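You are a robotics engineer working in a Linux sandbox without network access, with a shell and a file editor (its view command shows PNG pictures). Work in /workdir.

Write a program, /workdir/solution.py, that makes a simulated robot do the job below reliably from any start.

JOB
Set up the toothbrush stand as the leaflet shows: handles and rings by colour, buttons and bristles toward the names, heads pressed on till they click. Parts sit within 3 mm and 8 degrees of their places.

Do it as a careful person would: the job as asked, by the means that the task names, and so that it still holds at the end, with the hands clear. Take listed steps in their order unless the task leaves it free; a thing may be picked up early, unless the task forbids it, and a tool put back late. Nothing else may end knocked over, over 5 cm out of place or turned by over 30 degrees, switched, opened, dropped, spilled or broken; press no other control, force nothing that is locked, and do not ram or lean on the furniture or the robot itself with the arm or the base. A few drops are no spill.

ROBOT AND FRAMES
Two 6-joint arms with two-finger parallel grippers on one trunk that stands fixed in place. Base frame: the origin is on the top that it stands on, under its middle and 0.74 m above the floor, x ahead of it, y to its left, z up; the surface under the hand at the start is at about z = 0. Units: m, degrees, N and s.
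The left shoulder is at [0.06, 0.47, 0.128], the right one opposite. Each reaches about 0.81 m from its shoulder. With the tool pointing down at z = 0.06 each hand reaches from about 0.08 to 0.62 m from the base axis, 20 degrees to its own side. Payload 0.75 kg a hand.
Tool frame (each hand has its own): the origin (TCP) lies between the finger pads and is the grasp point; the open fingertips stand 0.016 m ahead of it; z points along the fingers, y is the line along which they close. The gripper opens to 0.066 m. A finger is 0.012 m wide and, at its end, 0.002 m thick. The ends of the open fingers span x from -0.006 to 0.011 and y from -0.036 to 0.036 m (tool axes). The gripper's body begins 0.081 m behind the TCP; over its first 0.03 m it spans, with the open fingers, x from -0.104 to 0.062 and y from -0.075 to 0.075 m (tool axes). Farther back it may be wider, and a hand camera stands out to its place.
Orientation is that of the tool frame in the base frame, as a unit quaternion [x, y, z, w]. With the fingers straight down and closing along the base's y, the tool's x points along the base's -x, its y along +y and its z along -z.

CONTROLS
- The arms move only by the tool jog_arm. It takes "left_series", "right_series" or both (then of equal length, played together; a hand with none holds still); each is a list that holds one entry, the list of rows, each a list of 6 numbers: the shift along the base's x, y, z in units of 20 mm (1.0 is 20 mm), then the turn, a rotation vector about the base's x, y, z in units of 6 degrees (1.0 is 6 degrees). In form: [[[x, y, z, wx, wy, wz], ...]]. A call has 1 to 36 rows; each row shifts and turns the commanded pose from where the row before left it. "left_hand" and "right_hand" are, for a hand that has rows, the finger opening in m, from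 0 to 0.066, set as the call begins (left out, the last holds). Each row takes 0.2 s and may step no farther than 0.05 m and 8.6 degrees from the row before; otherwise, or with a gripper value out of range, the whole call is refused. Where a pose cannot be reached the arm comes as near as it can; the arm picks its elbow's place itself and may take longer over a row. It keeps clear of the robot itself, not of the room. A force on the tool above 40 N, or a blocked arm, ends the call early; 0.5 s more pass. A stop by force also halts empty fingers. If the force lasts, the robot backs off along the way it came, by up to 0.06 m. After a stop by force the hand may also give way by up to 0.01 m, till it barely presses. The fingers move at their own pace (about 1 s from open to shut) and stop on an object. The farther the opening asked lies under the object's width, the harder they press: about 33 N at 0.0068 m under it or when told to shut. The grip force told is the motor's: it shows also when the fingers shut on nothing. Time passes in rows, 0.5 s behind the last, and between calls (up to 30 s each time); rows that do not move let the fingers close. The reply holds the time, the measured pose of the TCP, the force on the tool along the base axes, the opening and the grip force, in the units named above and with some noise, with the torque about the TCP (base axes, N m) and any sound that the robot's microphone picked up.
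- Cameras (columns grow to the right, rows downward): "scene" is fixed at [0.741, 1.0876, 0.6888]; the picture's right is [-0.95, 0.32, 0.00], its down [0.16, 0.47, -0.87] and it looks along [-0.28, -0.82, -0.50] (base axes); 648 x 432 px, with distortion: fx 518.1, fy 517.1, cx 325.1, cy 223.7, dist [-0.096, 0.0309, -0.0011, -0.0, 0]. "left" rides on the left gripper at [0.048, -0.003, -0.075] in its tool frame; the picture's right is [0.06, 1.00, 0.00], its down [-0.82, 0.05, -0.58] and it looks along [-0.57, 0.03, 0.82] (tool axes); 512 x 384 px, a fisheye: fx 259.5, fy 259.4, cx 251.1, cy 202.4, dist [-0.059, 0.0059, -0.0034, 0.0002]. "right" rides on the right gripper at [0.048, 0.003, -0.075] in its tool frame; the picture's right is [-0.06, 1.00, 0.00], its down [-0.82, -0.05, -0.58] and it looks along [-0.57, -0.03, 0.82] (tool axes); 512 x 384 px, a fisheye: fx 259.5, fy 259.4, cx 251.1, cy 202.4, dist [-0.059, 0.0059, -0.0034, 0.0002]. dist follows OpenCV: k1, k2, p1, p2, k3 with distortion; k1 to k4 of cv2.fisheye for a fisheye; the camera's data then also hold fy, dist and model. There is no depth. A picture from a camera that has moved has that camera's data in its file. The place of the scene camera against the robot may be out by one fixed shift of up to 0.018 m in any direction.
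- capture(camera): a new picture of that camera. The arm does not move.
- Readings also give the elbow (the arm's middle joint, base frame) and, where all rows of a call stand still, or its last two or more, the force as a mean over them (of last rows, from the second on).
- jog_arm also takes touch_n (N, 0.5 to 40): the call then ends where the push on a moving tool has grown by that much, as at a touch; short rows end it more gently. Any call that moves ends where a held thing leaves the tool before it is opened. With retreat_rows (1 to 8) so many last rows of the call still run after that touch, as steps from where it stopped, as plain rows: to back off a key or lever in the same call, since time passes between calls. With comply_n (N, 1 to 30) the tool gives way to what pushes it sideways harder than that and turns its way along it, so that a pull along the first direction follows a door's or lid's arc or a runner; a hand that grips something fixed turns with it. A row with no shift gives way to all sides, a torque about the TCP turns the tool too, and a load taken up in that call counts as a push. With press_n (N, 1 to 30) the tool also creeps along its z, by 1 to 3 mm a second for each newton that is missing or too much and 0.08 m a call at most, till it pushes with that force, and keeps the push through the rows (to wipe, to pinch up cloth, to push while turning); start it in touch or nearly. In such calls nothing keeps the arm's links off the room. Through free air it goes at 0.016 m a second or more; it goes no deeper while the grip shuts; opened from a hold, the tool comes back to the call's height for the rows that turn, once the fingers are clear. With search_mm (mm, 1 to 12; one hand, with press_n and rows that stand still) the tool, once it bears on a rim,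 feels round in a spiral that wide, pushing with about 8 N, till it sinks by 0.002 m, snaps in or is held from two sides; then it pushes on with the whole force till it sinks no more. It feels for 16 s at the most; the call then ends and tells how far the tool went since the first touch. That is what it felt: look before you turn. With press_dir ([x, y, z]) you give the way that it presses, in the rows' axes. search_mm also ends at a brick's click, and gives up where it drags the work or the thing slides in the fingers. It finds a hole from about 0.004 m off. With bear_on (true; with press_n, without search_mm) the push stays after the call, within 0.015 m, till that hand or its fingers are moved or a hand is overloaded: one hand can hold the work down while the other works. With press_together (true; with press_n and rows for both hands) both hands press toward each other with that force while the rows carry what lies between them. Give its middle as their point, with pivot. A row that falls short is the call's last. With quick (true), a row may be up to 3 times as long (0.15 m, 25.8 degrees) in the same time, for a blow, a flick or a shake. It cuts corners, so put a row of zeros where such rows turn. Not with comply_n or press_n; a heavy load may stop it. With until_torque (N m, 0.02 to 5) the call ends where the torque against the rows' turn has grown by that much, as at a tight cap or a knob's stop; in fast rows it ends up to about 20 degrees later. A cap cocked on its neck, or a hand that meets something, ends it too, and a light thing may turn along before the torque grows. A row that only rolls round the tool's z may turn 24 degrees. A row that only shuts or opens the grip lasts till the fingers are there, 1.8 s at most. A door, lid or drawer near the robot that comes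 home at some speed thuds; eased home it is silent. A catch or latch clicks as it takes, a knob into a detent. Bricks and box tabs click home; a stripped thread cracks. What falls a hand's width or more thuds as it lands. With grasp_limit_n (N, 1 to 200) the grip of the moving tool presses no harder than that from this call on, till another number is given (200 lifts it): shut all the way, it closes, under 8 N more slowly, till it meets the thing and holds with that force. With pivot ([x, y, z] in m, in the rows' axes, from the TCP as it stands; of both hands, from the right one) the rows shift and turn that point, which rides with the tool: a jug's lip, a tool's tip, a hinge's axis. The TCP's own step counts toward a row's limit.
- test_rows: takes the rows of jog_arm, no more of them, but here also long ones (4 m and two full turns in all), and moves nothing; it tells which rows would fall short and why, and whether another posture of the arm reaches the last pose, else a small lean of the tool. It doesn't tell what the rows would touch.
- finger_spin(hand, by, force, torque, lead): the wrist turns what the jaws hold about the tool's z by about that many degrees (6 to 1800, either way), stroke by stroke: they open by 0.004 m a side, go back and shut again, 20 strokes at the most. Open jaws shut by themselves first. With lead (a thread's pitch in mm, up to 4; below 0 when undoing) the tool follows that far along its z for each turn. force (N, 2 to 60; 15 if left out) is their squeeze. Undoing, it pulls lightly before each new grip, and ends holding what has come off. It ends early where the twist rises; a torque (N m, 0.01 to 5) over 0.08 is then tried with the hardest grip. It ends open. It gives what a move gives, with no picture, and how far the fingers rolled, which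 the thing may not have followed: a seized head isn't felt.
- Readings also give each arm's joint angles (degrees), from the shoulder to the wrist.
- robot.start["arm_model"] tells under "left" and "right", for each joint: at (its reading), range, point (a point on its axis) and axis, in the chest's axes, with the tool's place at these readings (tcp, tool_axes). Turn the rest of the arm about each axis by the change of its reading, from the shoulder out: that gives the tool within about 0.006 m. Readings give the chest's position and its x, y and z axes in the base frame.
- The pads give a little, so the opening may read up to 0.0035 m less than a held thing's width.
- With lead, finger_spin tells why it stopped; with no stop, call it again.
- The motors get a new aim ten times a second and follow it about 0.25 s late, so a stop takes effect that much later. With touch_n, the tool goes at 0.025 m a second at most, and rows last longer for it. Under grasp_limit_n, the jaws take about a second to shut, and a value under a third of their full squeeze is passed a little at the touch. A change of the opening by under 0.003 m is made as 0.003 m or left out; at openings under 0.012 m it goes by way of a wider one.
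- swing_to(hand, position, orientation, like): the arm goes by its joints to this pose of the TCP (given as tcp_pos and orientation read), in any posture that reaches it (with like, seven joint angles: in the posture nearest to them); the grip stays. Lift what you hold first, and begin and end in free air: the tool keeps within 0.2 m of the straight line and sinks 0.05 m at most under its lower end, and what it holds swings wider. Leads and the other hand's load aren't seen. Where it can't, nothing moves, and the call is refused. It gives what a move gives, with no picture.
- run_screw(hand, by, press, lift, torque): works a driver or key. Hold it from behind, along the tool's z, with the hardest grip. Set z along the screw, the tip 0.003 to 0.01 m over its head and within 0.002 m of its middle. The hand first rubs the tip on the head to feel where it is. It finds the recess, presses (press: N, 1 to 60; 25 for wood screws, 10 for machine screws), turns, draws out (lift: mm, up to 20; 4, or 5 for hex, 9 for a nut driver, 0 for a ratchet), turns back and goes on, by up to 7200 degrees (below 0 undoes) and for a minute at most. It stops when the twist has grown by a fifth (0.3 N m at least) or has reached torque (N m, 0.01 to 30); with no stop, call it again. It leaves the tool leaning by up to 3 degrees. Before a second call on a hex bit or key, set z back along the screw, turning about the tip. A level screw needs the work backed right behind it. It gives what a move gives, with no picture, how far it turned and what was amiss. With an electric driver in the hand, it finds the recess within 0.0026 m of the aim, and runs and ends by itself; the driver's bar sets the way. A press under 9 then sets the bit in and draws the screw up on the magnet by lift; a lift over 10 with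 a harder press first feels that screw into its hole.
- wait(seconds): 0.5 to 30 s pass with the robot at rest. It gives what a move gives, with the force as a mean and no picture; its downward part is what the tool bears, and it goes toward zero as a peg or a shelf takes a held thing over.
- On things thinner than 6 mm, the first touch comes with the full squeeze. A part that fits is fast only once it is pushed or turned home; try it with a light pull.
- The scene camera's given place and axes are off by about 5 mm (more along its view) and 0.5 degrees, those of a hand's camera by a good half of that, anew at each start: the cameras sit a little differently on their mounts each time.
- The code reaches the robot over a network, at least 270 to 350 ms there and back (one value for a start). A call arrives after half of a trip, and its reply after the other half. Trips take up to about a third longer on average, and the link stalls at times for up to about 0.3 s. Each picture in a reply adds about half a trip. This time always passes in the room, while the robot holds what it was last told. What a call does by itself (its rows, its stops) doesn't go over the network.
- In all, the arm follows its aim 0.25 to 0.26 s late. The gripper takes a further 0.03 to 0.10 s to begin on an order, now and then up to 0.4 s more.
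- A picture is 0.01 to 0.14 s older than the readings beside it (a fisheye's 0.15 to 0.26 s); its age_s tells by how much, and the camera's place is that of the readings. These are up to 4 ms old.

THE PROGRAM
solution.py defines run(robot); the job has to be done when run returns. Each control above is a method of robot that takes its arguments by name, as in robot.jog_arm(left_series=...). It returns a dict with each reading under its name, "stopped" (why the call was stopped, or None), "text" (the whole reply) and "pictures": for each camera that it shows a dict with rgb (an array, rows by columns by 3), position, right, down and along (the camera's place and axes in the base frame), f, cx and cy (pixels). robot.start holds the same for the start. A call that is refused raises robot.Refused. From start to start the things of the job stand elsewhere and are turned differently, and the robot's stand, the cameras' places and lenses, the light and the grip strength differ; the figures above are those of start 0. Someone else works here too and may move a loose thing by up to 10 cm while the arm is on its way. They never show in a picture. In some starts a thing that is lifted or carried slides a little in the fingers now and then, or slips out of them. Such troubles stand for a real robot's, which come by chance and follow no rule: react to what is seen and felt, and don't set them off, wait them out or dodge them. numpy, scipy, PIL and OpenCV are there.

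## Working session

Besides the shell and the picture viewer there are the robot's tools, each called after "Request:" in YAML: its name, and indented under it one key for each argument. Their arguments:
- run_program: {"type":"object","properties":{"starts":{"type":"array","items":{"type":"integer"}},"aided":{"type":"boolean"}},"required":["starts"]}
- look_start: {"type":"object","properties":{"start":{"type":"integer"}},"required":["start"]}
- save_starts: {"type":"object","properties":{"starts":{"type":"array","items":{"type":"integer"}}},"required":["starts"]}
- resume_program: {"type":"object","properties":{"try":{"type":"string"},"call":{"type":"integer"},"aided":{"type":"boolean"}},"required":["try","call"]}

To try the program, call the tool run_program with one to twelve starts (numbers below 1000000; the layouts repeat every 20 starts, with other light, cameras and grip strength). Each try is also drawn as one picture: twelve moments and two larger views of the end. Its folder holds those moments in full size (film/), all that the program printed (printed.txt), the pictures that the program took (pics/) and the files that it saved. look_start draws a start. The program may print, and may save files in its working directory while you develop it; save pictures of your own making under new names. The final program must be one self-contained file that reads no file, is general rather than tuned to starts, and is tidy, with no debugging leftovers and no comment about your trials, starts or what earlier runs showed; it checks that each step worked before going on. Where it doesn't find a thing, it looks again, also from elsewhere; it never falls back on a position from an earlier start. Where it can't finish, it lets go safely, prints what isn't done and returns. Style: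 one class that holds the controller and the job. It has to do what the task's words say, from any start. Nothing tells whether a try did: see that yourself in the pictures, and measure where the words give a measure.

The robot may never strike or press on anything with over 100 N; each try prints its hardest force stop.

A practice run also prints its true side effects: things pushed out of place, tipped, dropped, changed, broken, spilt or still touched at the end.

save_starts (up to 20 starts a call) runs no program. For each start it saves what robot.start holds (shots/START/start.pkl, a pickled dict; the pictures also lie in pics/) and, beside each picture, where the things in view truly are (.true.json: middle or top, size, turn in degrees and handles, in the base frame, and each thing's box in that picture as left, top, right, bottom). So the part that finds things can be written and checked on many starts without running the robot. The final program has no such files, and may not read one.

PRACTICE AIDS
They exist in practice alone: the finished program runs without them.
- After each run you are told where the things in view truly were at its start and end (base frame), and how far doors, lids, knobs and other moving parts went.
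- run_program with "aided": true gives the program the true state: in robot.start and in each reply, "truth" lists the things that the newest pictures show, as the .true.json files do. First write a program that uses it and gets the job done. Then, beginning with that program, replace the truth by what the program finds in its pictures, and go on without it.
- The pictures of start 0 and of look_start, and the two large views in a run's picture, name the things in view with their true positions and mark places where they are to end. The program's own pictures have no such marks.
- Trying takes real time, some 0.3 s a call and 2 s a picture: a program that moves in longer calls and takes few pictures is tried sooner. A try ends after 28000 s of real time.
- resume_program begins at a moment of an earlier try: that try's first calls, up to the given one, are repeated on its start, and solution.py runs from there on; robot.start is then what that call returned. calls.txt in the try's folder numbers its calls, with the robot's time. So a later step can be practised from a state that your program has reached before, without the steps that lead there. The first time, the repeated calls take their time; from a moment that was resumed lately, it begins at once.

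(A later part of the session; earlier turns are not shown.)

View /workdir/runs/042_start209/film.png

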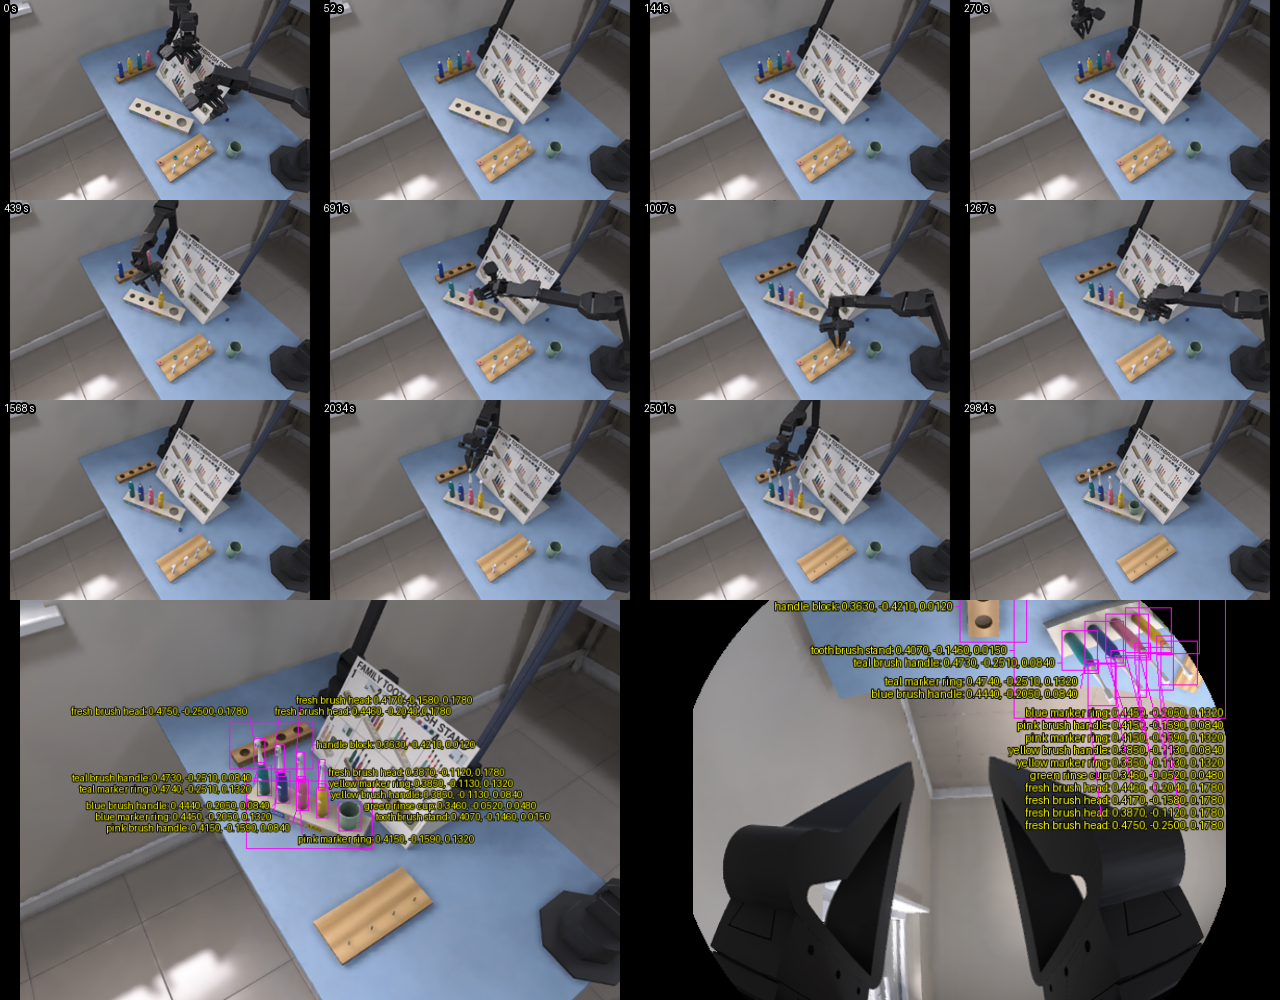

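Request:
run_program:
  starts: [220,221,222,223,224,225,228,231,232,237,238,239]

```text
start 220: the program ran to its end; ended at 2182 s after 779 calls; force stops 0; side effects: none; picture: runs/043_start220/film.png
truly, at the start (base frame, m): toothbrush stand middle [0.45, -0.105, 0.015], turned 69.0 degrees; teal brush handle middle [0.364, -0.315, 0.08], turned 76.0 degrees; teal marker ring middle [0.569, 0.119, 0.004], turned -133.0 degrees; blue brush handle middle [0.484, -0.314, 0.08], turned 99.0 degrees; blue marker ring middle [0.354, 0.192, 0.016], turned -147.0 degrees; pink brush handle middle [0.304, -0.316, 0.08], turned 84.0 degrees; pink marker ring middle [0.64, 0.149, 0.004], turned -26.0 degrees; yellow brush handle middle [0.424, -0.315, 0.08], turned 106.0 degrees; yellow marker ring middle [0.463, 0.192, 0.016], turned 122.0 degrees; green rinse cup middle [0.453, 0.344, 0.038], turned -28.0 degrees; fresh brush head middle [0.553, 0.261, 0.052], turned 95.0 degrees; fresh brush head middle [0.494, 0.255, 0.052], turned 95.0 degrees; fresh brush head middle [0.434, 0.25, 0.052], turned 95.0 degrees; fresh brush head middle [0.374, 0.245, 0.052], turned 95.0 degrees; leaflet middle [0.177, 0.051, 0.133], turned 96.0 degrees; blue clamp collar middle [0.38, 0.95, 0.012], turned 90.0 degrees
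truly, at the end (base frame, m): toothbrush stand middle [0.45, -0.105, 0.015], turned 69.0 degrees; teal brush handle middle [0.406, -0.221, 0.084], turned 68.0 degrees; teal marker ring middle [0.405, -0.221, 0.132], turned 37.0 degrees; blue brush handle middle [0.425, -0.169, 0.084], turned 67.0 degrees; blue marker ring middle [0.425, -0.17, 0.132], turned 129.0 degrees; pink brush handle middle [0.444, -0.118, 0.084], turned 68.0 degrees; pink marker ring middle [0.444, -0.118, 0.132], turned -81.0 degrees; yellow brush handle middle [0.465, -0.067, 0.084], turned 72.0 degrees; yellow marker ring middle [0.464, -0.067, 0.132], turned 25.0 degrees; green rinse cup middle [0.49, 0.0, 0.048], turned 47.0 degrees; fresh brush head middle [0.408, -0.222, 0.178], turned 69.0 degrees; fresh brush head middle [0.427, -0.17, 0.178], turned 67.0 degrees; fresh brush head middle [0.467, -0.068, 0.178], turned 69.0 degrees; fresh brush head middle [0.446, -0.119, 0.178], turned 69.0 degrees

start 221: the program ran to its end; ended at 2062 s after 713 calls; force stops 0; side effects: none; picture: runs/043_start221/film.png
truly, at the start (base frame, m): toothbrush stand middle [0.134, 0.042, 0.015], turned 101.0 degrees; teal brush handle middle [0.307, 0.331, 0.08], turned -97.0 degrees; teal marker ring middle [0.056, -0.173, 0.016], turned -89.0 degrees; blue brush handle middle [0.188, 0.317, 0.08], turned -74.0 degrees; blue marker ring middle [0.233, -0.079, 0.004], turned -39.0 degrees; pink brush handle middle [0.366, 0.338, 0.08], turned -89.0 degrees; pink marker ring middle [0.02, -0.147, 0.016], turned -122.0 degrees; yellow brush handle middle [0.247, 0.324, 0.08], turned -67.0 degrees; yellow marker ring middle [0.153, -0.155, 0.016], turned -172.0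 degrees; green rinse cup middle [0.3, -0.257, 0.038], turned -171.0 degrees; fresh brush head middle [-0.006, -0.229, 0.052], turned -89.0 degrees; fresh brush head middle [0.054, -0.228, 0.052], turned -89.0 degrees; fresh brush head middle [0.114, -0.227, 0.052], turned -89.0 degrees; fresh brush head middle [0.174, -0.226, 0.052], turned -89.0 degrees; leaflet middle [0.441, 0.048, 0.133], turned -89.0 degrees; peg board middle [0.086, -0.199, 0.014], turned -89.0 degrees
truly, at the end (base frame, m): toothbrush stand middle [0.134, 0.042, 0.015], turned 101.0 degrees; teal brush handle middle [0.158, -0.081, 0.084], turned 101.0 degrees; teal marker ring middle [0.158, -0.081, 0.132], turned -138.0 degrees; blue brush handle middle [0.148, -0.026, 0.084], turned 101.0 degrees; blue marker ring middle [0.148, -0.026, 0.132], turned 79.0 degrees; pink brush handle middle [0.137, 0.027, 0.084], turned 102.0 degrees; pink marker ring middle [0.137, 0.027, 0.132], turned -107.0 degrees; yellow brush handle middle [0.126, 0.082, 0.084], turned 100.0 degrees; yellow marker ring middle [0.126, 0.082, 0.132], turned 134.0 degrees; green rinse cup middle [0.111, 0.152, 0.048], turned 113.0 degrees; fresh brush head middle [0.16, -0.08, 0.179], turned 103.0 degrees; fresh brush head middle [0.15, -0.026, 0.178], turned 103.0 degrees; fresh brush head middle [0.128, 0.082, 0.178], turned 101.0 degrees; fresh brush head middle [0.139, 0.027, 0.179], turned 100.0 degrees

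start 222: the program did not end by itself; ended at 1037 s after 351 calls; force stops 0; side effects: none; picture: runs/043_start222/film.png
truly, at the start (base frame, m): toothbrush stand middle [0.122, -0.047, 0.015], turned 83.0 degrees; teal brush handle middle [0.026, -0.284, 0.08], turned 79.0 degrees; teal marker ring middle [0.12, 0.241, 0.008], turned 13.0 degrees; blue brush handle middle [0.146, -0.278, 0.08], turned 102.0 degrees; blue marker ring middle [-0.074, 0.089, 0.004], turned -154.0 degrees; pink marker ring middle [0.269, 0.089, 0.004], turned 45.0 degrees; yellow brush handle middle [0.086, -0.281, 0.08], turned 109.0 degrees; yellow marker ring middle [0.063, 0.257, 0.016], turned -53.0 degrees; green rinse cup middle [0.273, 0.291, 0.038], turned -41.0 degrees; fresh brush head middle [0.174, 0.344, 0.052], turned 98.0 degrees; fresh brush head middle [0.115, 0.335, 0.052], turned 98.0 degrees; fresh brush head middle [0.055, 0.327, 0.052], turned 98.0 degrees; fresh brush head middle [-0.004, 0.319, 0.052], turned 98.0 degrees; peg board middle [0.087, 0.303, 0.014], turned 98.0 degrees; handle block middle [0.056, -0.282, 0.012], turned 93.0 degrees
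truly, at the end (base frame, m): toothbrush stand middle [0.122, -0.047, 0.015], turned 83.0 degrees; teal brush handle middle [0.106, -0.172, 0.084], turned 83.0 degrees; teal marker ring middle [0.12, 0.241, 0.008], turned 13.0 degrees; blue brush handle middle [0.114, -0.117, 0.084], turned 83.0 degrees; blue marker ring middle [0.113, -0.117, 0.132], turned -107.0 degrees; pink brush handle middle [0.12, -0.063, 0.084], turned 84.0 degrees; pink marker ring middle [0.12, -0.063, 0.132], turned -84.0 degrees; yellow brush handle middle [0.126, -0.007, 0.084], turned 84.0 degrees; yellow marker ring middle [0.126, -0.007, 0.132], turned -7.0 degrees; green rinse cup middle [0.273, 0.291, 0.038], turned -41.0 degrees; fresh brush head middle [0.176, 0.346, 0.052], turned 98.0 degrees; fresh brush head middle [0.116, 0.337, 0.052], turned 98.0 degrees; fresh brush head middle [0.057, 0.328, 0.052], turned 98.0 degrees; fresh brush head middle [-0.003, 0.32, 0.052], turned 98.0 degrees; peg board middle [0.088, 0.305, 0.014], turned 98.0 degrees; leaflet middle [-0.21, 0.074, 0.133], turned 92.0 degrees

start 223: the program ran to its end; ended at 1724 s after 600 calls; force stops 0; side effects: none; picture: runs/043_start223/film.png
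truly, at the start (base frame, m): toothbrush stand middle [0.151, -0.069, 0.015], turned -87.0 degrees; teal brush handle middle [0.17, 0.194, 0.08], turned -131.0 degrees; teal marker ring middle [0.145, -0.269, 0.016], turned -82.0 degrees; blue brush handle middle [0.063, 0.249, 0.08], turned -108.0 degrees; blue marker ring middle [0.258, -0.283, 0.016], turned 33.0 degrees; pink brush handle middle [0.223, 0.167, 0.08], turned -123.0 degrees; pink marker ring middle [0.017, -0.156, 0.004], turned -116.0 degrees; yellow brush handle middle [0.116, 0.222, 0.08], turned -101.0 degrees; yellow marker ring middle [0.194, -0.269, 0.016], turned 45.0 degrees; green rinse cup middle [0.353, -0.409, 0.038], turned -1.0 degrees; fresh brush head middle [0.058, -0.333, 0.052], turned -90.0 degrees; fresh brush head middle [0.118, -0.333, 0.052], turned -90.0 degrees; fresh brush head middle [0.178, -0.333, 0.052], turned -90.0 degrees; fresh brush head middle [0.238, -0.333, 0.052], turned -90.0 degrees; peg board middle [0.15, -0.305, 0.014], turned -90.0 degrees; handle block middle [0.143, 0.208, 0.012], turned -117.0 degrees
truly, at the end (base frame, m): toothbrush stand middle [0.151, -0.069, 0.015], turned -87.0 degrees; teal brush handle middle [0.145, 0.056, 0.084], turned -86.0 degrees; teal marker ring middle [0.145, 0.056, 0.132], turned 87.0 degrees; blue brush handle middle [0.147, 0.002, 0.084], turned -87.0 degrees; blue marker ring middle [0.147, 0.002, 0.132], turned 166.0 degrees; pink brush handle middle [0.151, -0.054, 0.084], turned -88.0 degrees; pink marker ring middle [0.151, -0.054, 0.132], turned -9.0 degrees; yellow brush handle middle [0.152, -0.109, 0.084], turned -86.0 degrees; yellow marker ring middle [0.152, -0.108, 0.132], turned 158.0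 degrees; green rinse cup middle [0.156, -0.18, 0.048], turned -108.0 degrees; fresh brush head middle [0.145, 0.002, 0.178], turned -88.0 degrees; fresh brush head middle [0.143, 0.056, 0.178], turned -89.0 degrees; fresh brush head middle [0.15, -0.109, 0.179], turned -90.0 degrees; fresh brush head middle [0.148, -0.054, 0.178], turned -87.0 degrees

start 224: the program ran to its end; ended at 2319 s after 787 calls; force stops 0; side effects: none; picture: runs/043_start224/film.png
truly, at the start (base frame, m): toothbrush stand middle [0.113, -0.04, 0.015], turned 85.0 degrees; teal brush handle middle [0.106, -0.281, 0.08], turned 70.0 degrees; teal marker ring middle [0.156, 0.179, 0.004], turned 143.0 degrees; blue brush handle middle [0.225, -0.294, 0.08], turned 93.0 degrees; blue marker ring middle [-0.042, 0.288, 0.008], turned 81.0 degrees; pink brush handle middle [0.046, -0.275, 0.08], turned 78.0 degrees; pink marker ring middle [0.208, 0.232, 0.016], turned 0.0 degrees; yellow brush handle middle [0.165, -0.288, 0.08], turned 100.0 degrees; yellow marker ring middle [0.045, 0.186, 0.004], turned 73.0 degrees; green rinse cup middle [0.231, 0.166, 0.038], turned 105.0 degrees; fresh brush head middle [0.188, 0.313, 0.052], turned 86.0 degrees; fresh brush head middle [0.128, 0.317, 0.052], turned 86.0 degrees; fresh brush head middle [0.069, 0.321, 0.052], turned 86.0 degrees; fresh brush head middle [0.009, 0.325, 0.052], turned 86.0 degrees; peg board middle [0.094, 0.291, 0.014], turned 86.0 degrees; handle block middle [0.136, -0.284, 0.012], turned 84.0 degrees
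truly, at the end (base frame, m): toothbrush stand middle [0.113, -0.04, 0.015], turned 85.0 degrees; teal brush handle middle [0.103, -0.165, 0.084], turned 83.0 degrees; teal marker ring middle [0.103, -0.165, 0.132], turned 36.0 degrees; blue brush handle middle [0.107, -0.109, 0.084], turned 86.0 degrees; blue marker ring middle [0.107, -0.109, 0.132], turned 51.0 degrees; pink brush handle middle [0.112, -0.055, 0.084], turned 83.0 degrees; yellow brush handle middle [0.116, 0.0, 0.084], turned 85.0 degrees; yellow marker ring middle [0.116, 0.0, 0.132], turned 142.0 degrees; green rinse cup middle [0.123, 0.071, 0.048], turned -27.0 degrees; fresh brush head middle [0.105, -0.165, 0.179], turned 85.0 degrees; fresh brush head middle [0.109, -0.109, 0.178], turned 86.0 degrees; fresh brush head middle [0.115, -0.056, 0.178], turned 86.0 degrees; fresh brush head middle [0.119, 0.0, 0.178], turned 85.0 degrees
Setback: no way to handle the blue ring
Setback: no way to handle the blue ring
Setback: no way to handle the blue ring
Setback: no way to reach the blue ring
Setback: no way to reach the blue ring
Setback: no way to reach the blue ring
Setback: no way to handle the blue ring
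Setback: no way to reach the blue ring
Setback: no way to reach the blue ring
Setback: no way to reach the blue ring
Setback: no way to reach the blue ring
Setback: no way to reach the blue ring
Setback: no way to reach the blue ring
Setback: no way to reach the blue ring
Setback: no way to reach the blue ring

start 225: the program ran to its end; ended at 3409 s after 1290 calls; force stops 0; side effects: none; picture: runs/043_start225/film.png
truly, at the start (base frame, m): toothbrush stand middle [0.462, 0.003, 0.015], turned 149.0 degrees; teal brush handle middle [0.379, -0.323, 0.08], turned 77.0 degrees; teal marker ring middle [0.487, 0.211, 0.016], turned 65.0 degrees; blue brush handle middle [0.499, -0.322, 0.08], turned 100.0 degrees; blue marker ring middle [0.307, 0.158, 0.009], turned -131.0 degrees; pink brush handle middle [0.319, -0.324, 0.08], turned 85.0 degrees; pink marker ring middle [0.614, 0.239, 0.004], turned 119.0 degrees; yellow brush handle middle [0.439, -0.322, 0.08], turned 107.0 degrees; yellow marker ring middle [0.386, 0.171, 0.016], turned 134.0 degrees; green rinse cup middle [0.413, 0.329, 0.038], turned -70.0 degrees; fresh brush head middle [0.53, 0.245, 0.052], turned 90.0 degrees; fresh brush head middle [0.47, 0.245, 0.052], turned 90.0 degrees; fresh brush head middle [0.41, 0.244, 0.052], turned 90.0 degrees; fresh brush head middle [0.35, 0.244, 0.052], turned 90.0 degrees; leaflet middle [0.169, -0.036, 0.133], turned 91.0 degrees; handle block middle [0.409, -0.323, 0.012], turned 91.0 degrees
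truly, at the end (base frame, m): toothbrush stand middle [0.462, 0.003, 0.015], turned 149.0 degrees; teal brush handle middle [0.57, -0.061, 0.084], turned 148.0 degrees; teal marker ring middle [0.57, -0.062, 0.132], turned -160.0 degrees; blue brush handle middle [0.523, -0.033, 0.084], turned 148.0 degrees; blue marker ring middle [0.522, -0.033, 0.132], turned 16.0 degrees; pink brush handle middle [0.476, -0.005, 0.084], turned 146.0 degrees; pink marker ring middle [0.476, -0.005, 0.132], turned 162.0 degrees; yellow brush handle middle [0.428, 0.024, 0.084], turned 151.0 degrees; yellow marker ring middle [0.428, 0.025, 0.132], turned 21.0 degrees; green rinse cup middle [0.367, 0.061, 0.048], turned 112.0 degrees; fresh brush head middle [0.429, 0.026, 0.178], turned 149.0 degrees; fresh brush head middle [0.477, -0.003, 0.178], turned 148.0 degrees; fresh brush head middle [0.571, -0.059, 0.178], turned 151.0 degrees; fresh brush head middle [0.524, -0.032, 0.178], turned 146.0 degrees
Setback: the teal handle does not go in
Setback: something is not where it was
Setback: the blue ring does not go in
Setback: the blue ring does not go in
Setback: something is not where it was

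start 228: the program did not end by itself; ended at 230 s after 56 calls; force stops 0; side effects: none; picture: runs/043_start228/film.png
truly, at the start (base frame, m): toothbrush stand middle [0.188, -0.037, 0.015], turned -101.0 degrees; teal brush handle middle [0.296, 0.233, 0.08], turned -114.0 degrees; teal marker ring middle [0.066, -0.123, 0.004], turned 64.0 degrees; blue brush handle middle [0.178, 0.254, 0.08], turned -91.0 degrees; blue marker ring middle [0.275, -0.23, 0.004], turned 18.0 degrees; pink brush handle middle [0.355, 0.223, 0.08], turned -106.0 degrees; pink marker ring middle [0.022, -0.203, 0.004], turned 101.0 degrees; yellow brush handle middle [0.237, 0.244, 0.08], turned -84.0 degrees; yellow marker ring middle [0.05, -0.164, 0.004], turned 159.0 degrees; green rinse cup middle [0.312, -0.433, 0.038], turned -56.0 degrees; fresh brush head middle [0.058, -0.333, 0.052], turned -90.0 degrees; fresh brush head middle [0.118, -0.333, 0.052], turned -90.0 degrees; fresh brush head middle [0.178, -0.333, 0.052], turned -90.0 degrees; fresh brush head middle [0.238, -0.333, 0.052], turned -90.0 degrees; handle block middle [0.267, 0.239, 0.012], turned -100.0 degrees; peg board middle [0.15, -0.305, 0.014], turned -90.0 degrees
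truly, at the end (base frame, m): toothbrush stand middle [0.188, -0.037, 0.015], turned -101.0 degrees; teal brush handle middle [0.296, 0.233, 0.08], turned -114.0 degrees; teal marker ring middle [0.066, -0.123, 0.004], turned 64.0 degrees; blue brush handle middle [0.178, 0.254, 0.08], turned -91.0 degrees; blue marker ring middle [0.275, -0.23, 0.004], turned 18.0 degrees; pink brush handle middle [0.355, 0.223, 0.08], turned -106.0 degrees; pink marker ring middle [0.022, -0.203, 0.004], turned 101.0 degrees; yellow brush handle middle [0.237, 0.244, 0.08], turned -84.0 degrees; yellow marker ring middle [0.05, -0.164, 0.004], turned 159.0 degrees; green rinse cup middle [0.312, -0.433, 0.038], turned -56.0 degrees; fresh brush head middle [0.058, -0.333, 0.052], turned -90.0 degrees; fresh brush head middle [0.118, -0.333, 0.052], turned -90.0 degrees; fresh brush head middle [0.178, -0.333, 0.052], turned -90.0 degrees; fresh brush head middle [0.238, -0.333, 0.052], turned -90.0 degrees; handle block middle [0.267, 0.239, 0.012], turned -100.0 degrees

start 231: the program did not end by itself; ended at 817 s after 273 calls; force stops 0; side effects: none; picture: runs/043_start231/film.png
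truly, at the start (base frame, m): toothbrush stand middle [0.171, -0.017, 0.015], turned -96.0 degrees; teal brush handle middle [0.174, 0.231, 0.08], turned -122.0 degrees; teal marker ring middle [0.12, -0.278, 0.016], turned -90.0 degrees; blue brush handle middle [0.06, 0.268, 0.08], turned -99.0 degrees; blue marker ring middle [0.27, -0.091, 0.004], turned -166.0 degrees; pink brush handle middle [0.231, 0.212, 0.08], turned -114.0 degrees; pink marker ring middle [0.174, -0.223, 0.004], turned -54.0 degrees; yellow brush handle middle [0.117, 0.25, 0.08], turned -92.0 degrees; yellow marker ring middle [0.299, -0.204, 0.004], turned 170.0 degrees; green rinse cup middle [0.242, -0.455, 0.038], turned 162.0 degrees; fresh brush head middle [0.058, -0.333, 0.052], turned -90.0 degrees; fresh brush head middle [0.118, -0.333, 0.052], turned -90.0 degrees; fresh brush head middle [0.178, -0.333, 0.052], turned -90.0 degrees; fresh brush head middle [0.238, -0.333, 0.052], turned -90.0 degrees; handle block middle [0.146, 0.24, 0.012], turned -108.0 degrees; peg board middle [0.15, -0.305, 0.014], turned -90.0 degrees
truly, at the end (base frame, m): toothbrush stand middle [0.171, -0.017, 0.015], turned -96.0 degrees; teal brush handle middle [0.183, 0.107, 0.084], turned -94.0 degrees; teal marker ring middle [0.183, 0.108, 0.132], turned 31.0 degrees; blue brush handle middle [0.179, 0.054, 0.084], turned -96.0 degrees; blue marker ring middle [0.27, -0.091, 0.004], turned -166.0 degrees; pink brush handle middle [0.172, -0.001, 0.084], turned -94.0 degrees; pink marker ring middle [0.174, -0.223, 0.004], turned -54.0 degrees; yellow brush handle middle [0.166, -0.056, 0.084], turned -98.0 degrees; yellow marker ring middle [0.299, -0.204, 0.004], turned 170.0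 degrees; green rinse cup middle [0.242, -0.455, 0.038], turned 162.0 degrees; fresh brush head middle [0.05, -0.339, 0.052], turned -89.0 degrees; fresh brush head middle [0.11, -0.339, 0.052], turned -89.0 degrees; fresh brush head middle [0.17, -0.338, 0.052], turned -89.0 degrees; fresh brush head middle [0.23, -0.337, 0.052], turned -89.0 degrees; leaflet middle [0.451, -0.096, 0.133], turned -93.0 degrees; peg board middle [0.142, -0.31, 0.014], turned -89.0 degrees

start 232: the program ran to its end; ended at 2356 s after 775 calls; force stops 0; side effects: none; picture: runs/043_start232/film.png
truly, at the start (base frame, m): toothbrush stand middle [0.17, 0.06, 0.015], turned -90.0 degrees; teal brush handle middle [0.274, 0.322, 0.08], turned -101.0 degrees; teal marker ring middle [0.133, -0.133, 0.004], turned 99.0 degrees; blue brush handle middle [0.154, 0.317, 0.08], turned -78.0 degrees; blue marker ring middle [0.206, -0.184, 0.016], turned 82.0 degrees; pink brush handle middle [0.334, 0.325, 0.08], turned -93.0 degrees; pink marker ring middle [0.002, -0.239, 0.004], turned -175.0 degrees; yellow brush handle middle [0.214, 0.32, 0.08], turned -71.0 degrees; yellow marker ring middle [0.167, -0.194, 0.016], turned 111.0 degrees; green rinse cup middle [0.266, -0.046, 0.038], turned 39.0 degrees; fresh brush head middle [0.066, -0.283, 0.052], turned -83.0 degrees; fresh brush head middle [0.126, -0.275, 0.052], turned -83.0 degrees; fresh brush head middle [0.185, -0.267, 0.052], turned -83.0 degrees; fresh brush head middle [0.245, -0.26, 0.052], turned -83.0 degrees; leaflet middle [0.435, -0.023, 0.133], turned -87.0 degrees; peg board middle [0.154, -0.243, 0.014], turned -83.0 degrees
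truly, at the end (base frame, m): toothbrush stand middle [0.17, 0.06, 0.015], turned -90.0 degrees; teal brush handle middle [0.171, 0.185, 0.084], turned -94.0 degrees; teal marker ring middle [0.171, 0.185, 0.132], turned 74.0 degrees; blue brush handle middle [0.17, 0.131, 0.084], turned -93.0 degrees; blue marker ring middle [0.171, 0.13, 0.132], turned -37.0 degrees; pink brush handle middle [0.171, 0.076, 0.084], turned -89.0 degrees; pink marker ring middle [0.171, 0.075, 0.132], turned -129.0 degrees; yellow brush handle middle [0.171, 0.019, 0.084], turned -89.0 degrees; yellow marker ring middle [0.171, 0.019, 0.132], turned -153.0 degrees; green rinse cup middle [0.17, -0.052, 0.048], turned -124.0 degrees; fresh brush head middle [0.169, 0.076, 0.178], turned -90.0 degrees; fresh brush head middle [0.168, 0.185, 0.178], turned -91.0 degrees; fresh brush head middle [0.168, 0.131, 0.178], turned -92.0 degrees; fresh brush head middle [0.169, 0.019, 0.178], turned -90.0 degrees
Setback: something is not where it was

start 237: the program ran to its end; ended at 2579 s after 826 calls; force stops 0; side effects: none; picture: runs/043_start237/film.png
truly, at the start (base frame, m): toothbrush stand middle [0.384, -0.036, 0.015], turned 88.0 degrees; teal brush handle middle [0.423, -0.306, 0.08], turned 89.0 degrees; teal marker ring middle [0.487, 0.095, 0.004], turned 141.0 degrees; blue brush handle middle [0.54, -0.278, 0.08], turned 112.0 degrees; blue marker ring middle [0.298, 0.168, 0.004], turned 169.0 degrees; pink brush handle middle [0.365, -0.32, 0.08], turned 97.0 degrees; pink marker ring middle [0.49, 0.154, 0.004], turned -121.0 degrees; yellow brush handle middle [0.481, -0.292, 0.08], turned 119.0 degrees; yellow marker ring middle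 [0.34, 0.262, 0.016], turned -18.0 degrees; green rinse cup middle [0.315, 0.458, 0.038], turned 43.0 degrees; fresh brush head middle [0.5, 0.3, 0.052], turned 87.0 degrees; fresh brush head middle [0.44, 0.304, 0.052], turned 87.0 degrees; fresh brush head middle [0.381, 0.308, 0.052], turned 87.0 degrees; fresh brush head middle [0.321, 0.311, 0.052], turned 87.0 degrees; leaflet middle [0.186, -0.124, 0.133], turned 88.0 degrees; peg board middle [0.407, 0.278, 0.014], turned 87.0 degrees
truly, at the end (base frame, m): toothbrush stand middle [0.384, -0.036, 0.015], turned 88.0 degrees; teal brush handle middle [0.38, -0.162, 0.084], turned 85.0 degrees; teal marker ring middle [0.38, -0.161, 0.132], turned -87.0 degrees; blue brush handle middle [0.382, -0.106, 0.084], turned 88.0 degrees; blue marker ring middle [0.381, -0.106, 0.132], turned 142.0 degrees; pink brush handle middle [0.383, -0.051, 0.084], turned 90.0 degrees; pink marker ring middle [0.383, -0.051, 0.132], turned -2.0 degrees; yellow brush handle middle [0.385, 0.004, 0.084], turned 87.0 degrees; yellow marker ring middle [0.385, 0.004, 0.132], turned 179.0 degrees; green rinse cup middle [0.388, 0.076, 0.048], turned 82.0 degrees; fresh brush head middle [0.387, 0.004, 0.178], turned 88.0 degrees; fresh brush head middle [0.382, -0.162, 0.178], turned 89.0 degrees; fresh brush head middle [0.384, -0.107, 0.178], turned 88.0 degrees; fresh brush head middle [0.385, -0.051, 0.178], turned 86.0 degrees

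start 238: the program ran to its end; ended at 2165 s after 773 calls; force stops 0; side effects: none; picture: runs/043_start238/film.png
truly, at the start (base frame, m): toothbrush stand middle [0.481, -0.036, 0.015], turned 80.0 degrees; teal brush handle middle [0.341, -0.371, 0.08], turned 96.0 degrees; teal marker ring middle [0.491, 0.159, 0.016], turned 74.0 degrees; blue brush handle middle [0.453, -0.329, 0.08], turned 119.0 degrees; blue marker ring middle [0.331, 0.202, 0.016], turned 64.0 degrees; pink brush handle middle [0.285, -0.392, 0.08], turned 104.0 degrees; pink marker ring middle [0.635, 0.189, 0.004], turned 129.0 degrees; yellow brush handle middle [0.397, -0.35, 0.08], turned 126.0 degrees; yellow marker ring middle [0.387, 0.193, 0.016], turned -79.0 degrees; green rinse cup middle [0.498, 0.374, 0.038], turned -149.0 degrees; fresh brush head middle [0.545, 0.23, 0.052], turned 87.0 degrees; fresh brush head middle [0.485, 0.232, 0.052], turned 87.0 degrees; fresh brush head middle [0.425, 0.235, 0.052], turned 87.0 degrees; fresh brush head middle [0.365, 0.238, 0.052], turned 87.0 degrees; peg board middle [0.451, 0.206, 0.014], turned 87.0 degrees; leaflet middle [0.209, -0.05, 0.133], turned 91.0 degrees
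truly, at the end (base frame, m): toothbrush stand middle [0.481, -0.036, 0.015], turned 80.0 degrees; teal brush handle middle [0.458, -0.159, 0.084], turned 78.0 degrees; teal marker ring middle [0.458, -0.159, 0.132], turned -95.0 degrees; blue brush handle middle [0.469, -0.105, 0.084], turned 79.0 degrees; blue marker ring middle [0.468, -0.104, 0.132], turned 58.0 degrees; pink brush handle middle [0.478, -0.051, 0.084], turned 80.0 degrees; pink marker ring middle [0.479, -0.051, 0.132], turned -177.0 degrees; yellow brush handle middle [0.489, 0.002, 0.084], turned 81.0 degrees; yellow marker ring middle [0.488, 0.002, 0.132], turned 174.0 degrees; green rinse cup middle [0.502, 0.074, 0.048], turned 86.0 degrees; fresh brush head middle [0.481, -0.052, 0.178], turned 79.0 degrees; fresh brush head middle [0.471, -0.105, 0.178], turned 80.0 degrees; fresh brush head middle [0.461, -0.159, 0.178], turned 80.0 degrees; fresh brush head middle [0.491, 0.002, 0.178], turned 80.0 degrees
Setback: something is not where it was

start 239: the program ran to its end; ended at 2502 s after 844 calls; force stops 0; side effects: none; picture: runs/043_start239/film.png
truly, at the start (base frame, m): toothbrush stand middle [0.446, -0.11, 0.015], turned 102.0 degrees; teal brush handle middle [0.325, -0.352, 0.08], turned 68.0 degrees; teal marker ring middle [0.577, 0.059, 0.004], turned -11.0 degrees; blue brush handle middle [0.444, -0.37, 0.08], turned 91.0 degrees; blue marker ring middle [0.303, 0.109, 0.004], turned -69.0 degrees; pink brush handle middle [0.266, -0.344, 0.08], turned 76.0 degrees; pink marker ring middle [0.553, 0.168, 0.016], turned -101.0 degrees; yellow brush handle middle [0.384, -0.361, 0.08], turned 98.0 degrees; yellow marker ring middle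 [0.545, 0.129, 0.004], turned 177.0 degrees; green rinse cup middle [0.436, 0.381, 0.038], turned -137.0 degrees; fresh brush head middle [0.558, 0.248, 0.052], turned 94.0 degrees; fresh brush head middle [0.498, 0.245, 0.052], turned 94.0 degrees; fresh brush head middle [0.438, 0.241, 0.052], turned 94.0 degrees; fresh brush head middle [0.378, 0.237, 0.052], turned 94.0 degrees; leaflet middle [0.16, -0.046, 0.133], turned 89.0 degrees; blue clamp collar middle [0.38, 0.95, 0.012], turned 90.0 degrees
truly, at the end (base frame, m): toothbrush stand middle [0.446, -0.11, 0.015], turned 102.0 degrees; teal brush handle middle [0.473, -0.232, 0.084], turned 103.0 degrees; teal marker ring middle [0.473, -0.232, 0.132], turned -154.0 degrees; blue brush handle middle [0.461, -0.179, 0.084], turned 102.0 degrees; blue marker ring middle [0.461, -0.18, 0.132], turned -177.0 degrees; pink brush handle middle [0.45, -0.125, 0.084], turned 103.0 degrees; pink marker ring middle [0.45, -0.125, 0.132], turned 159.0 degrees; yellow brush handle middle [0.438, -0.071, 0.084], turned 104.0 degrees; yellow marker ring middle [0.438, -0.07, 0.132], turned 73.0 degrees; green rinse cup middle [0.422, -0.001, 0.048], turned 57.0 degrees; fresh brush head middle [0.475, -0.232, 0.178], turned 102.0 degrees; fresh brush head middle [0.463, -0.178, 0.178], turned 103.0 degrees; fresh brush head middle [0.452, -0.124, 0.178], turned 103.0 degrees; fresh brush head middle [0.44, -0.07, 0.178], turned 102.0 degrees
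Setback: no room to work on the head
```

```bash
cd /workdir; for s in 222 228 231; do echo == $s; ls -la --time-style=full-iso runs/043_start$s | head -12; cat runs/043_start$s/printed.txt | tail -20; tail -4 runs/043_start$s/calls.txt | cut -c1-300; done; free -m; dmesg 2>/dev/null | tail
```

```text
== 222
total 1388
drwxr-xr-x   4 agent agent    4096 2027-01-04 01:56:52.050597417 +0000 .
drwxr-xr-x 110 agent agent    4096 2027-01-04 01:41:00.212187092 +0000 ..
-rw-r--r--   1 agent agent    6897 1970-01-01 00:00:00.000000000 +0000 calls.txt
drwxr-xr-x   2 agent agent    4096 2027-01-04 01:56:50.588221828 +0000 film
-rw-r--r--   1 agent agent 1238539 1970-01-01 00:00:00.000000000 +0000 film.png
drwxr-xr-x   2 agent agent   12288 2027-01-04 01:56:24.896705285 +0000 pics
-rw-r--r--   1 agent agent       0 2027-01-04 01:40:43.447399160 +0000 printed.txt
-rw-r--r--   1 agent agent  144592 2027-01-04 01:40:43.136429879 +0000 solution.py
348 1028.2 s jog_arm
349 1028.5 s capture
350 1036.5 s jog_arm
351 1036.9 s capture
== 228
total 1540
drwxr-xr-x   4 agent agent    4096 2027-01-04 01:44:56.392195724 +0000 .
drwxr-xr-x 110 agent agent    4096 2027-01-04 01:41:00.212187092 +0000 ..
-rw-r--r--   1 agent agent    1025 1970-01-01 00:00:00.000000000 +0000 calls.txt
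drwxr-xr-x   2 agent agent    4096 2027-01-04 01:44:56.372195724 +0000 film
-rw-r--r--   1 agent agent 1406250 1970-01-01 00:00:00.000000000 +0000 film.png
drwxr-xr-x   2 agent agent    4096 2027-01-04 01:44:45.666471213 +0000 pics
-rw-r--r--   1 agent agent       0 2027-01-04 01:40:29.643019083 +0000 printed.txt
-rw-r--r--   1 agent agent  144592 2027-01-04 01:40:29.263913655 +0000 solution.py
53 224.5 s jog_arm
54 224.8 s capture
55 229.8 s jog_arm
56 230.2 s capture
== 231
total 1456
drwxr-xr-x   4 agent agent    4096 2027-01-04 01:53:31.508214552 +0000 .
drwxr-xr-x 110 agent agent    4096 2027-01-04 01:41:00.212187092 +0000 ..
-rw-r--r--   1 agent agent    5324 1970-01-01 00:00:00.000000000 +0000 calls.txt
drwxr-xr-x   2 agent agent    4096 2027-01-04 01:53:31.420214548 +0000 film
-rw-r--r--   1 agent agent 1317507 1970-01-01 00:00:00.000000000 +0000 film.png
drwxr-xr-x   2 agent agent    4096 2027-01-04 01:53:01.505321218 +0000 pics
-rw-r--r--   1 agent agent       0 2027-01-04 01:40:30.898193328 +0000 printed.txt
-rw-r--r--   1 agent agent  144592 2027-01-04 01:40:30.529189420 +0000 solution.py
270 806.2 s capture
271 814.8 s jog_arm
272 816.4 s jog_arm
273 816.7 s capture
               total        used        free      shared  buff/cache   available
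Mem:            3984         370        3440          13         412        3614
Swap:              0           0           0
```

```bash
cd /workdir; for s in 220 221 222 223 224 225 228 231 232 237 238 239; do echo $s $(ls -l --time-style=full-iso runs/043_start$s/pics | sed -n '2p;$p' | awk '{print $7, $9}' | cut -c1-8,19-) $(ls -l --time-style=full-iso runs/043_start$s/film.png | awk '{print $7}' | cut -c1-8); done; ps aux --sort=-rss | head -8 | cut -c1-200; cat /sys/fs/cgroup/memory.max /sys/fs/cgroup/memory.events 2>/dev/null; ulimit -a
```

```text
220 00:00:00 000_left.json 00:00:00 837_right.png 00:00:00
221 00:00:00 000_left.json 00:00:00 772_left.png 00:00:00
222 00:00:00 000_left.json 00:00:00 398_left.png 00:00:00
223 00:00:00 000_left.json 00:00:00 655_right.png 00:00:00
224 00:00:00 000_left.json 00:00:00 848_right.png 00:00:00
225 00:00:00 000_left.json 00:00:00 998_right.png 00:00:00
228 00:00:00 000_left.json 00:00:00 077_left.png 00:00:00
231 00:00:00 000_left.json 00:00:00 316_right.png 00:00:00
232 00:00:00 000_left.json 00:00:00 837_left.png 00:00:00
237 00:00:00 000_left.json 00:00:00 887_left.png 00:00:00
238 00:00:00 000_left.json 00:00:00 835_right.png 00:00:00
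239 00:00:00 000_left.json 00:00:00 908_right.png 00:00:00
USER       PID %CPU %MEM    VSZ   RSS TTY      STAT START   TIME COMMAND
root         1  0.5  0.3  65320 13244 ?        S<Ll Jan03   1:51 /process_api --firecracker-init --addr 0.0.0.0:2024 --max-ws-buffer-size 32768 --block-local-connections --log-vsock-port 5002 --contro
agent     6850  0.0  0.1   7112  4200 ?        R    02:28   0:00 ps aux --sort=-rss
agent     6852  0.0  0.0   7696  3348 ?        S    02:28   0:00 cut -c1-200
agent     6851  0.0  0.0   7696  3272 ?        S    02:28   0:00 head -8
agent     2919  0.0  0.0   5776  3268 ?        Ss   Jan03   0:00 bash /dev/fd/3
agent     6739  0.0  0.0   5776  3004 ?        S    02:28   0:00 bash /dev/fd/3
real-time non-blocking time  (microseconds, -R) unlimited
core file size              (blocks, -c) 0
data seg size               (kbytes, -d) unlimited
scheduling priority                 (-e) 0
file size                   (blocks, -f) unlimited
pending signals                     (-i) 15873
max locked memory           (kbytes, -l) 8192
max memory size             (kbytes, -m) unlimited
open files                          (-n) 20000
pipe size                (512 bytes, -p) 8
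POSIX message queues         (bytes, -q) 819200
real-time priority                  (-r) 0
stack size                  (kbytes, -s) 8192
cpu time                   (seconds, -t) unlimited
max user processes                  (-u) 15873
virtual memory              (kbytes, -v) unlimited
file locks                          (-x) unlimited
```

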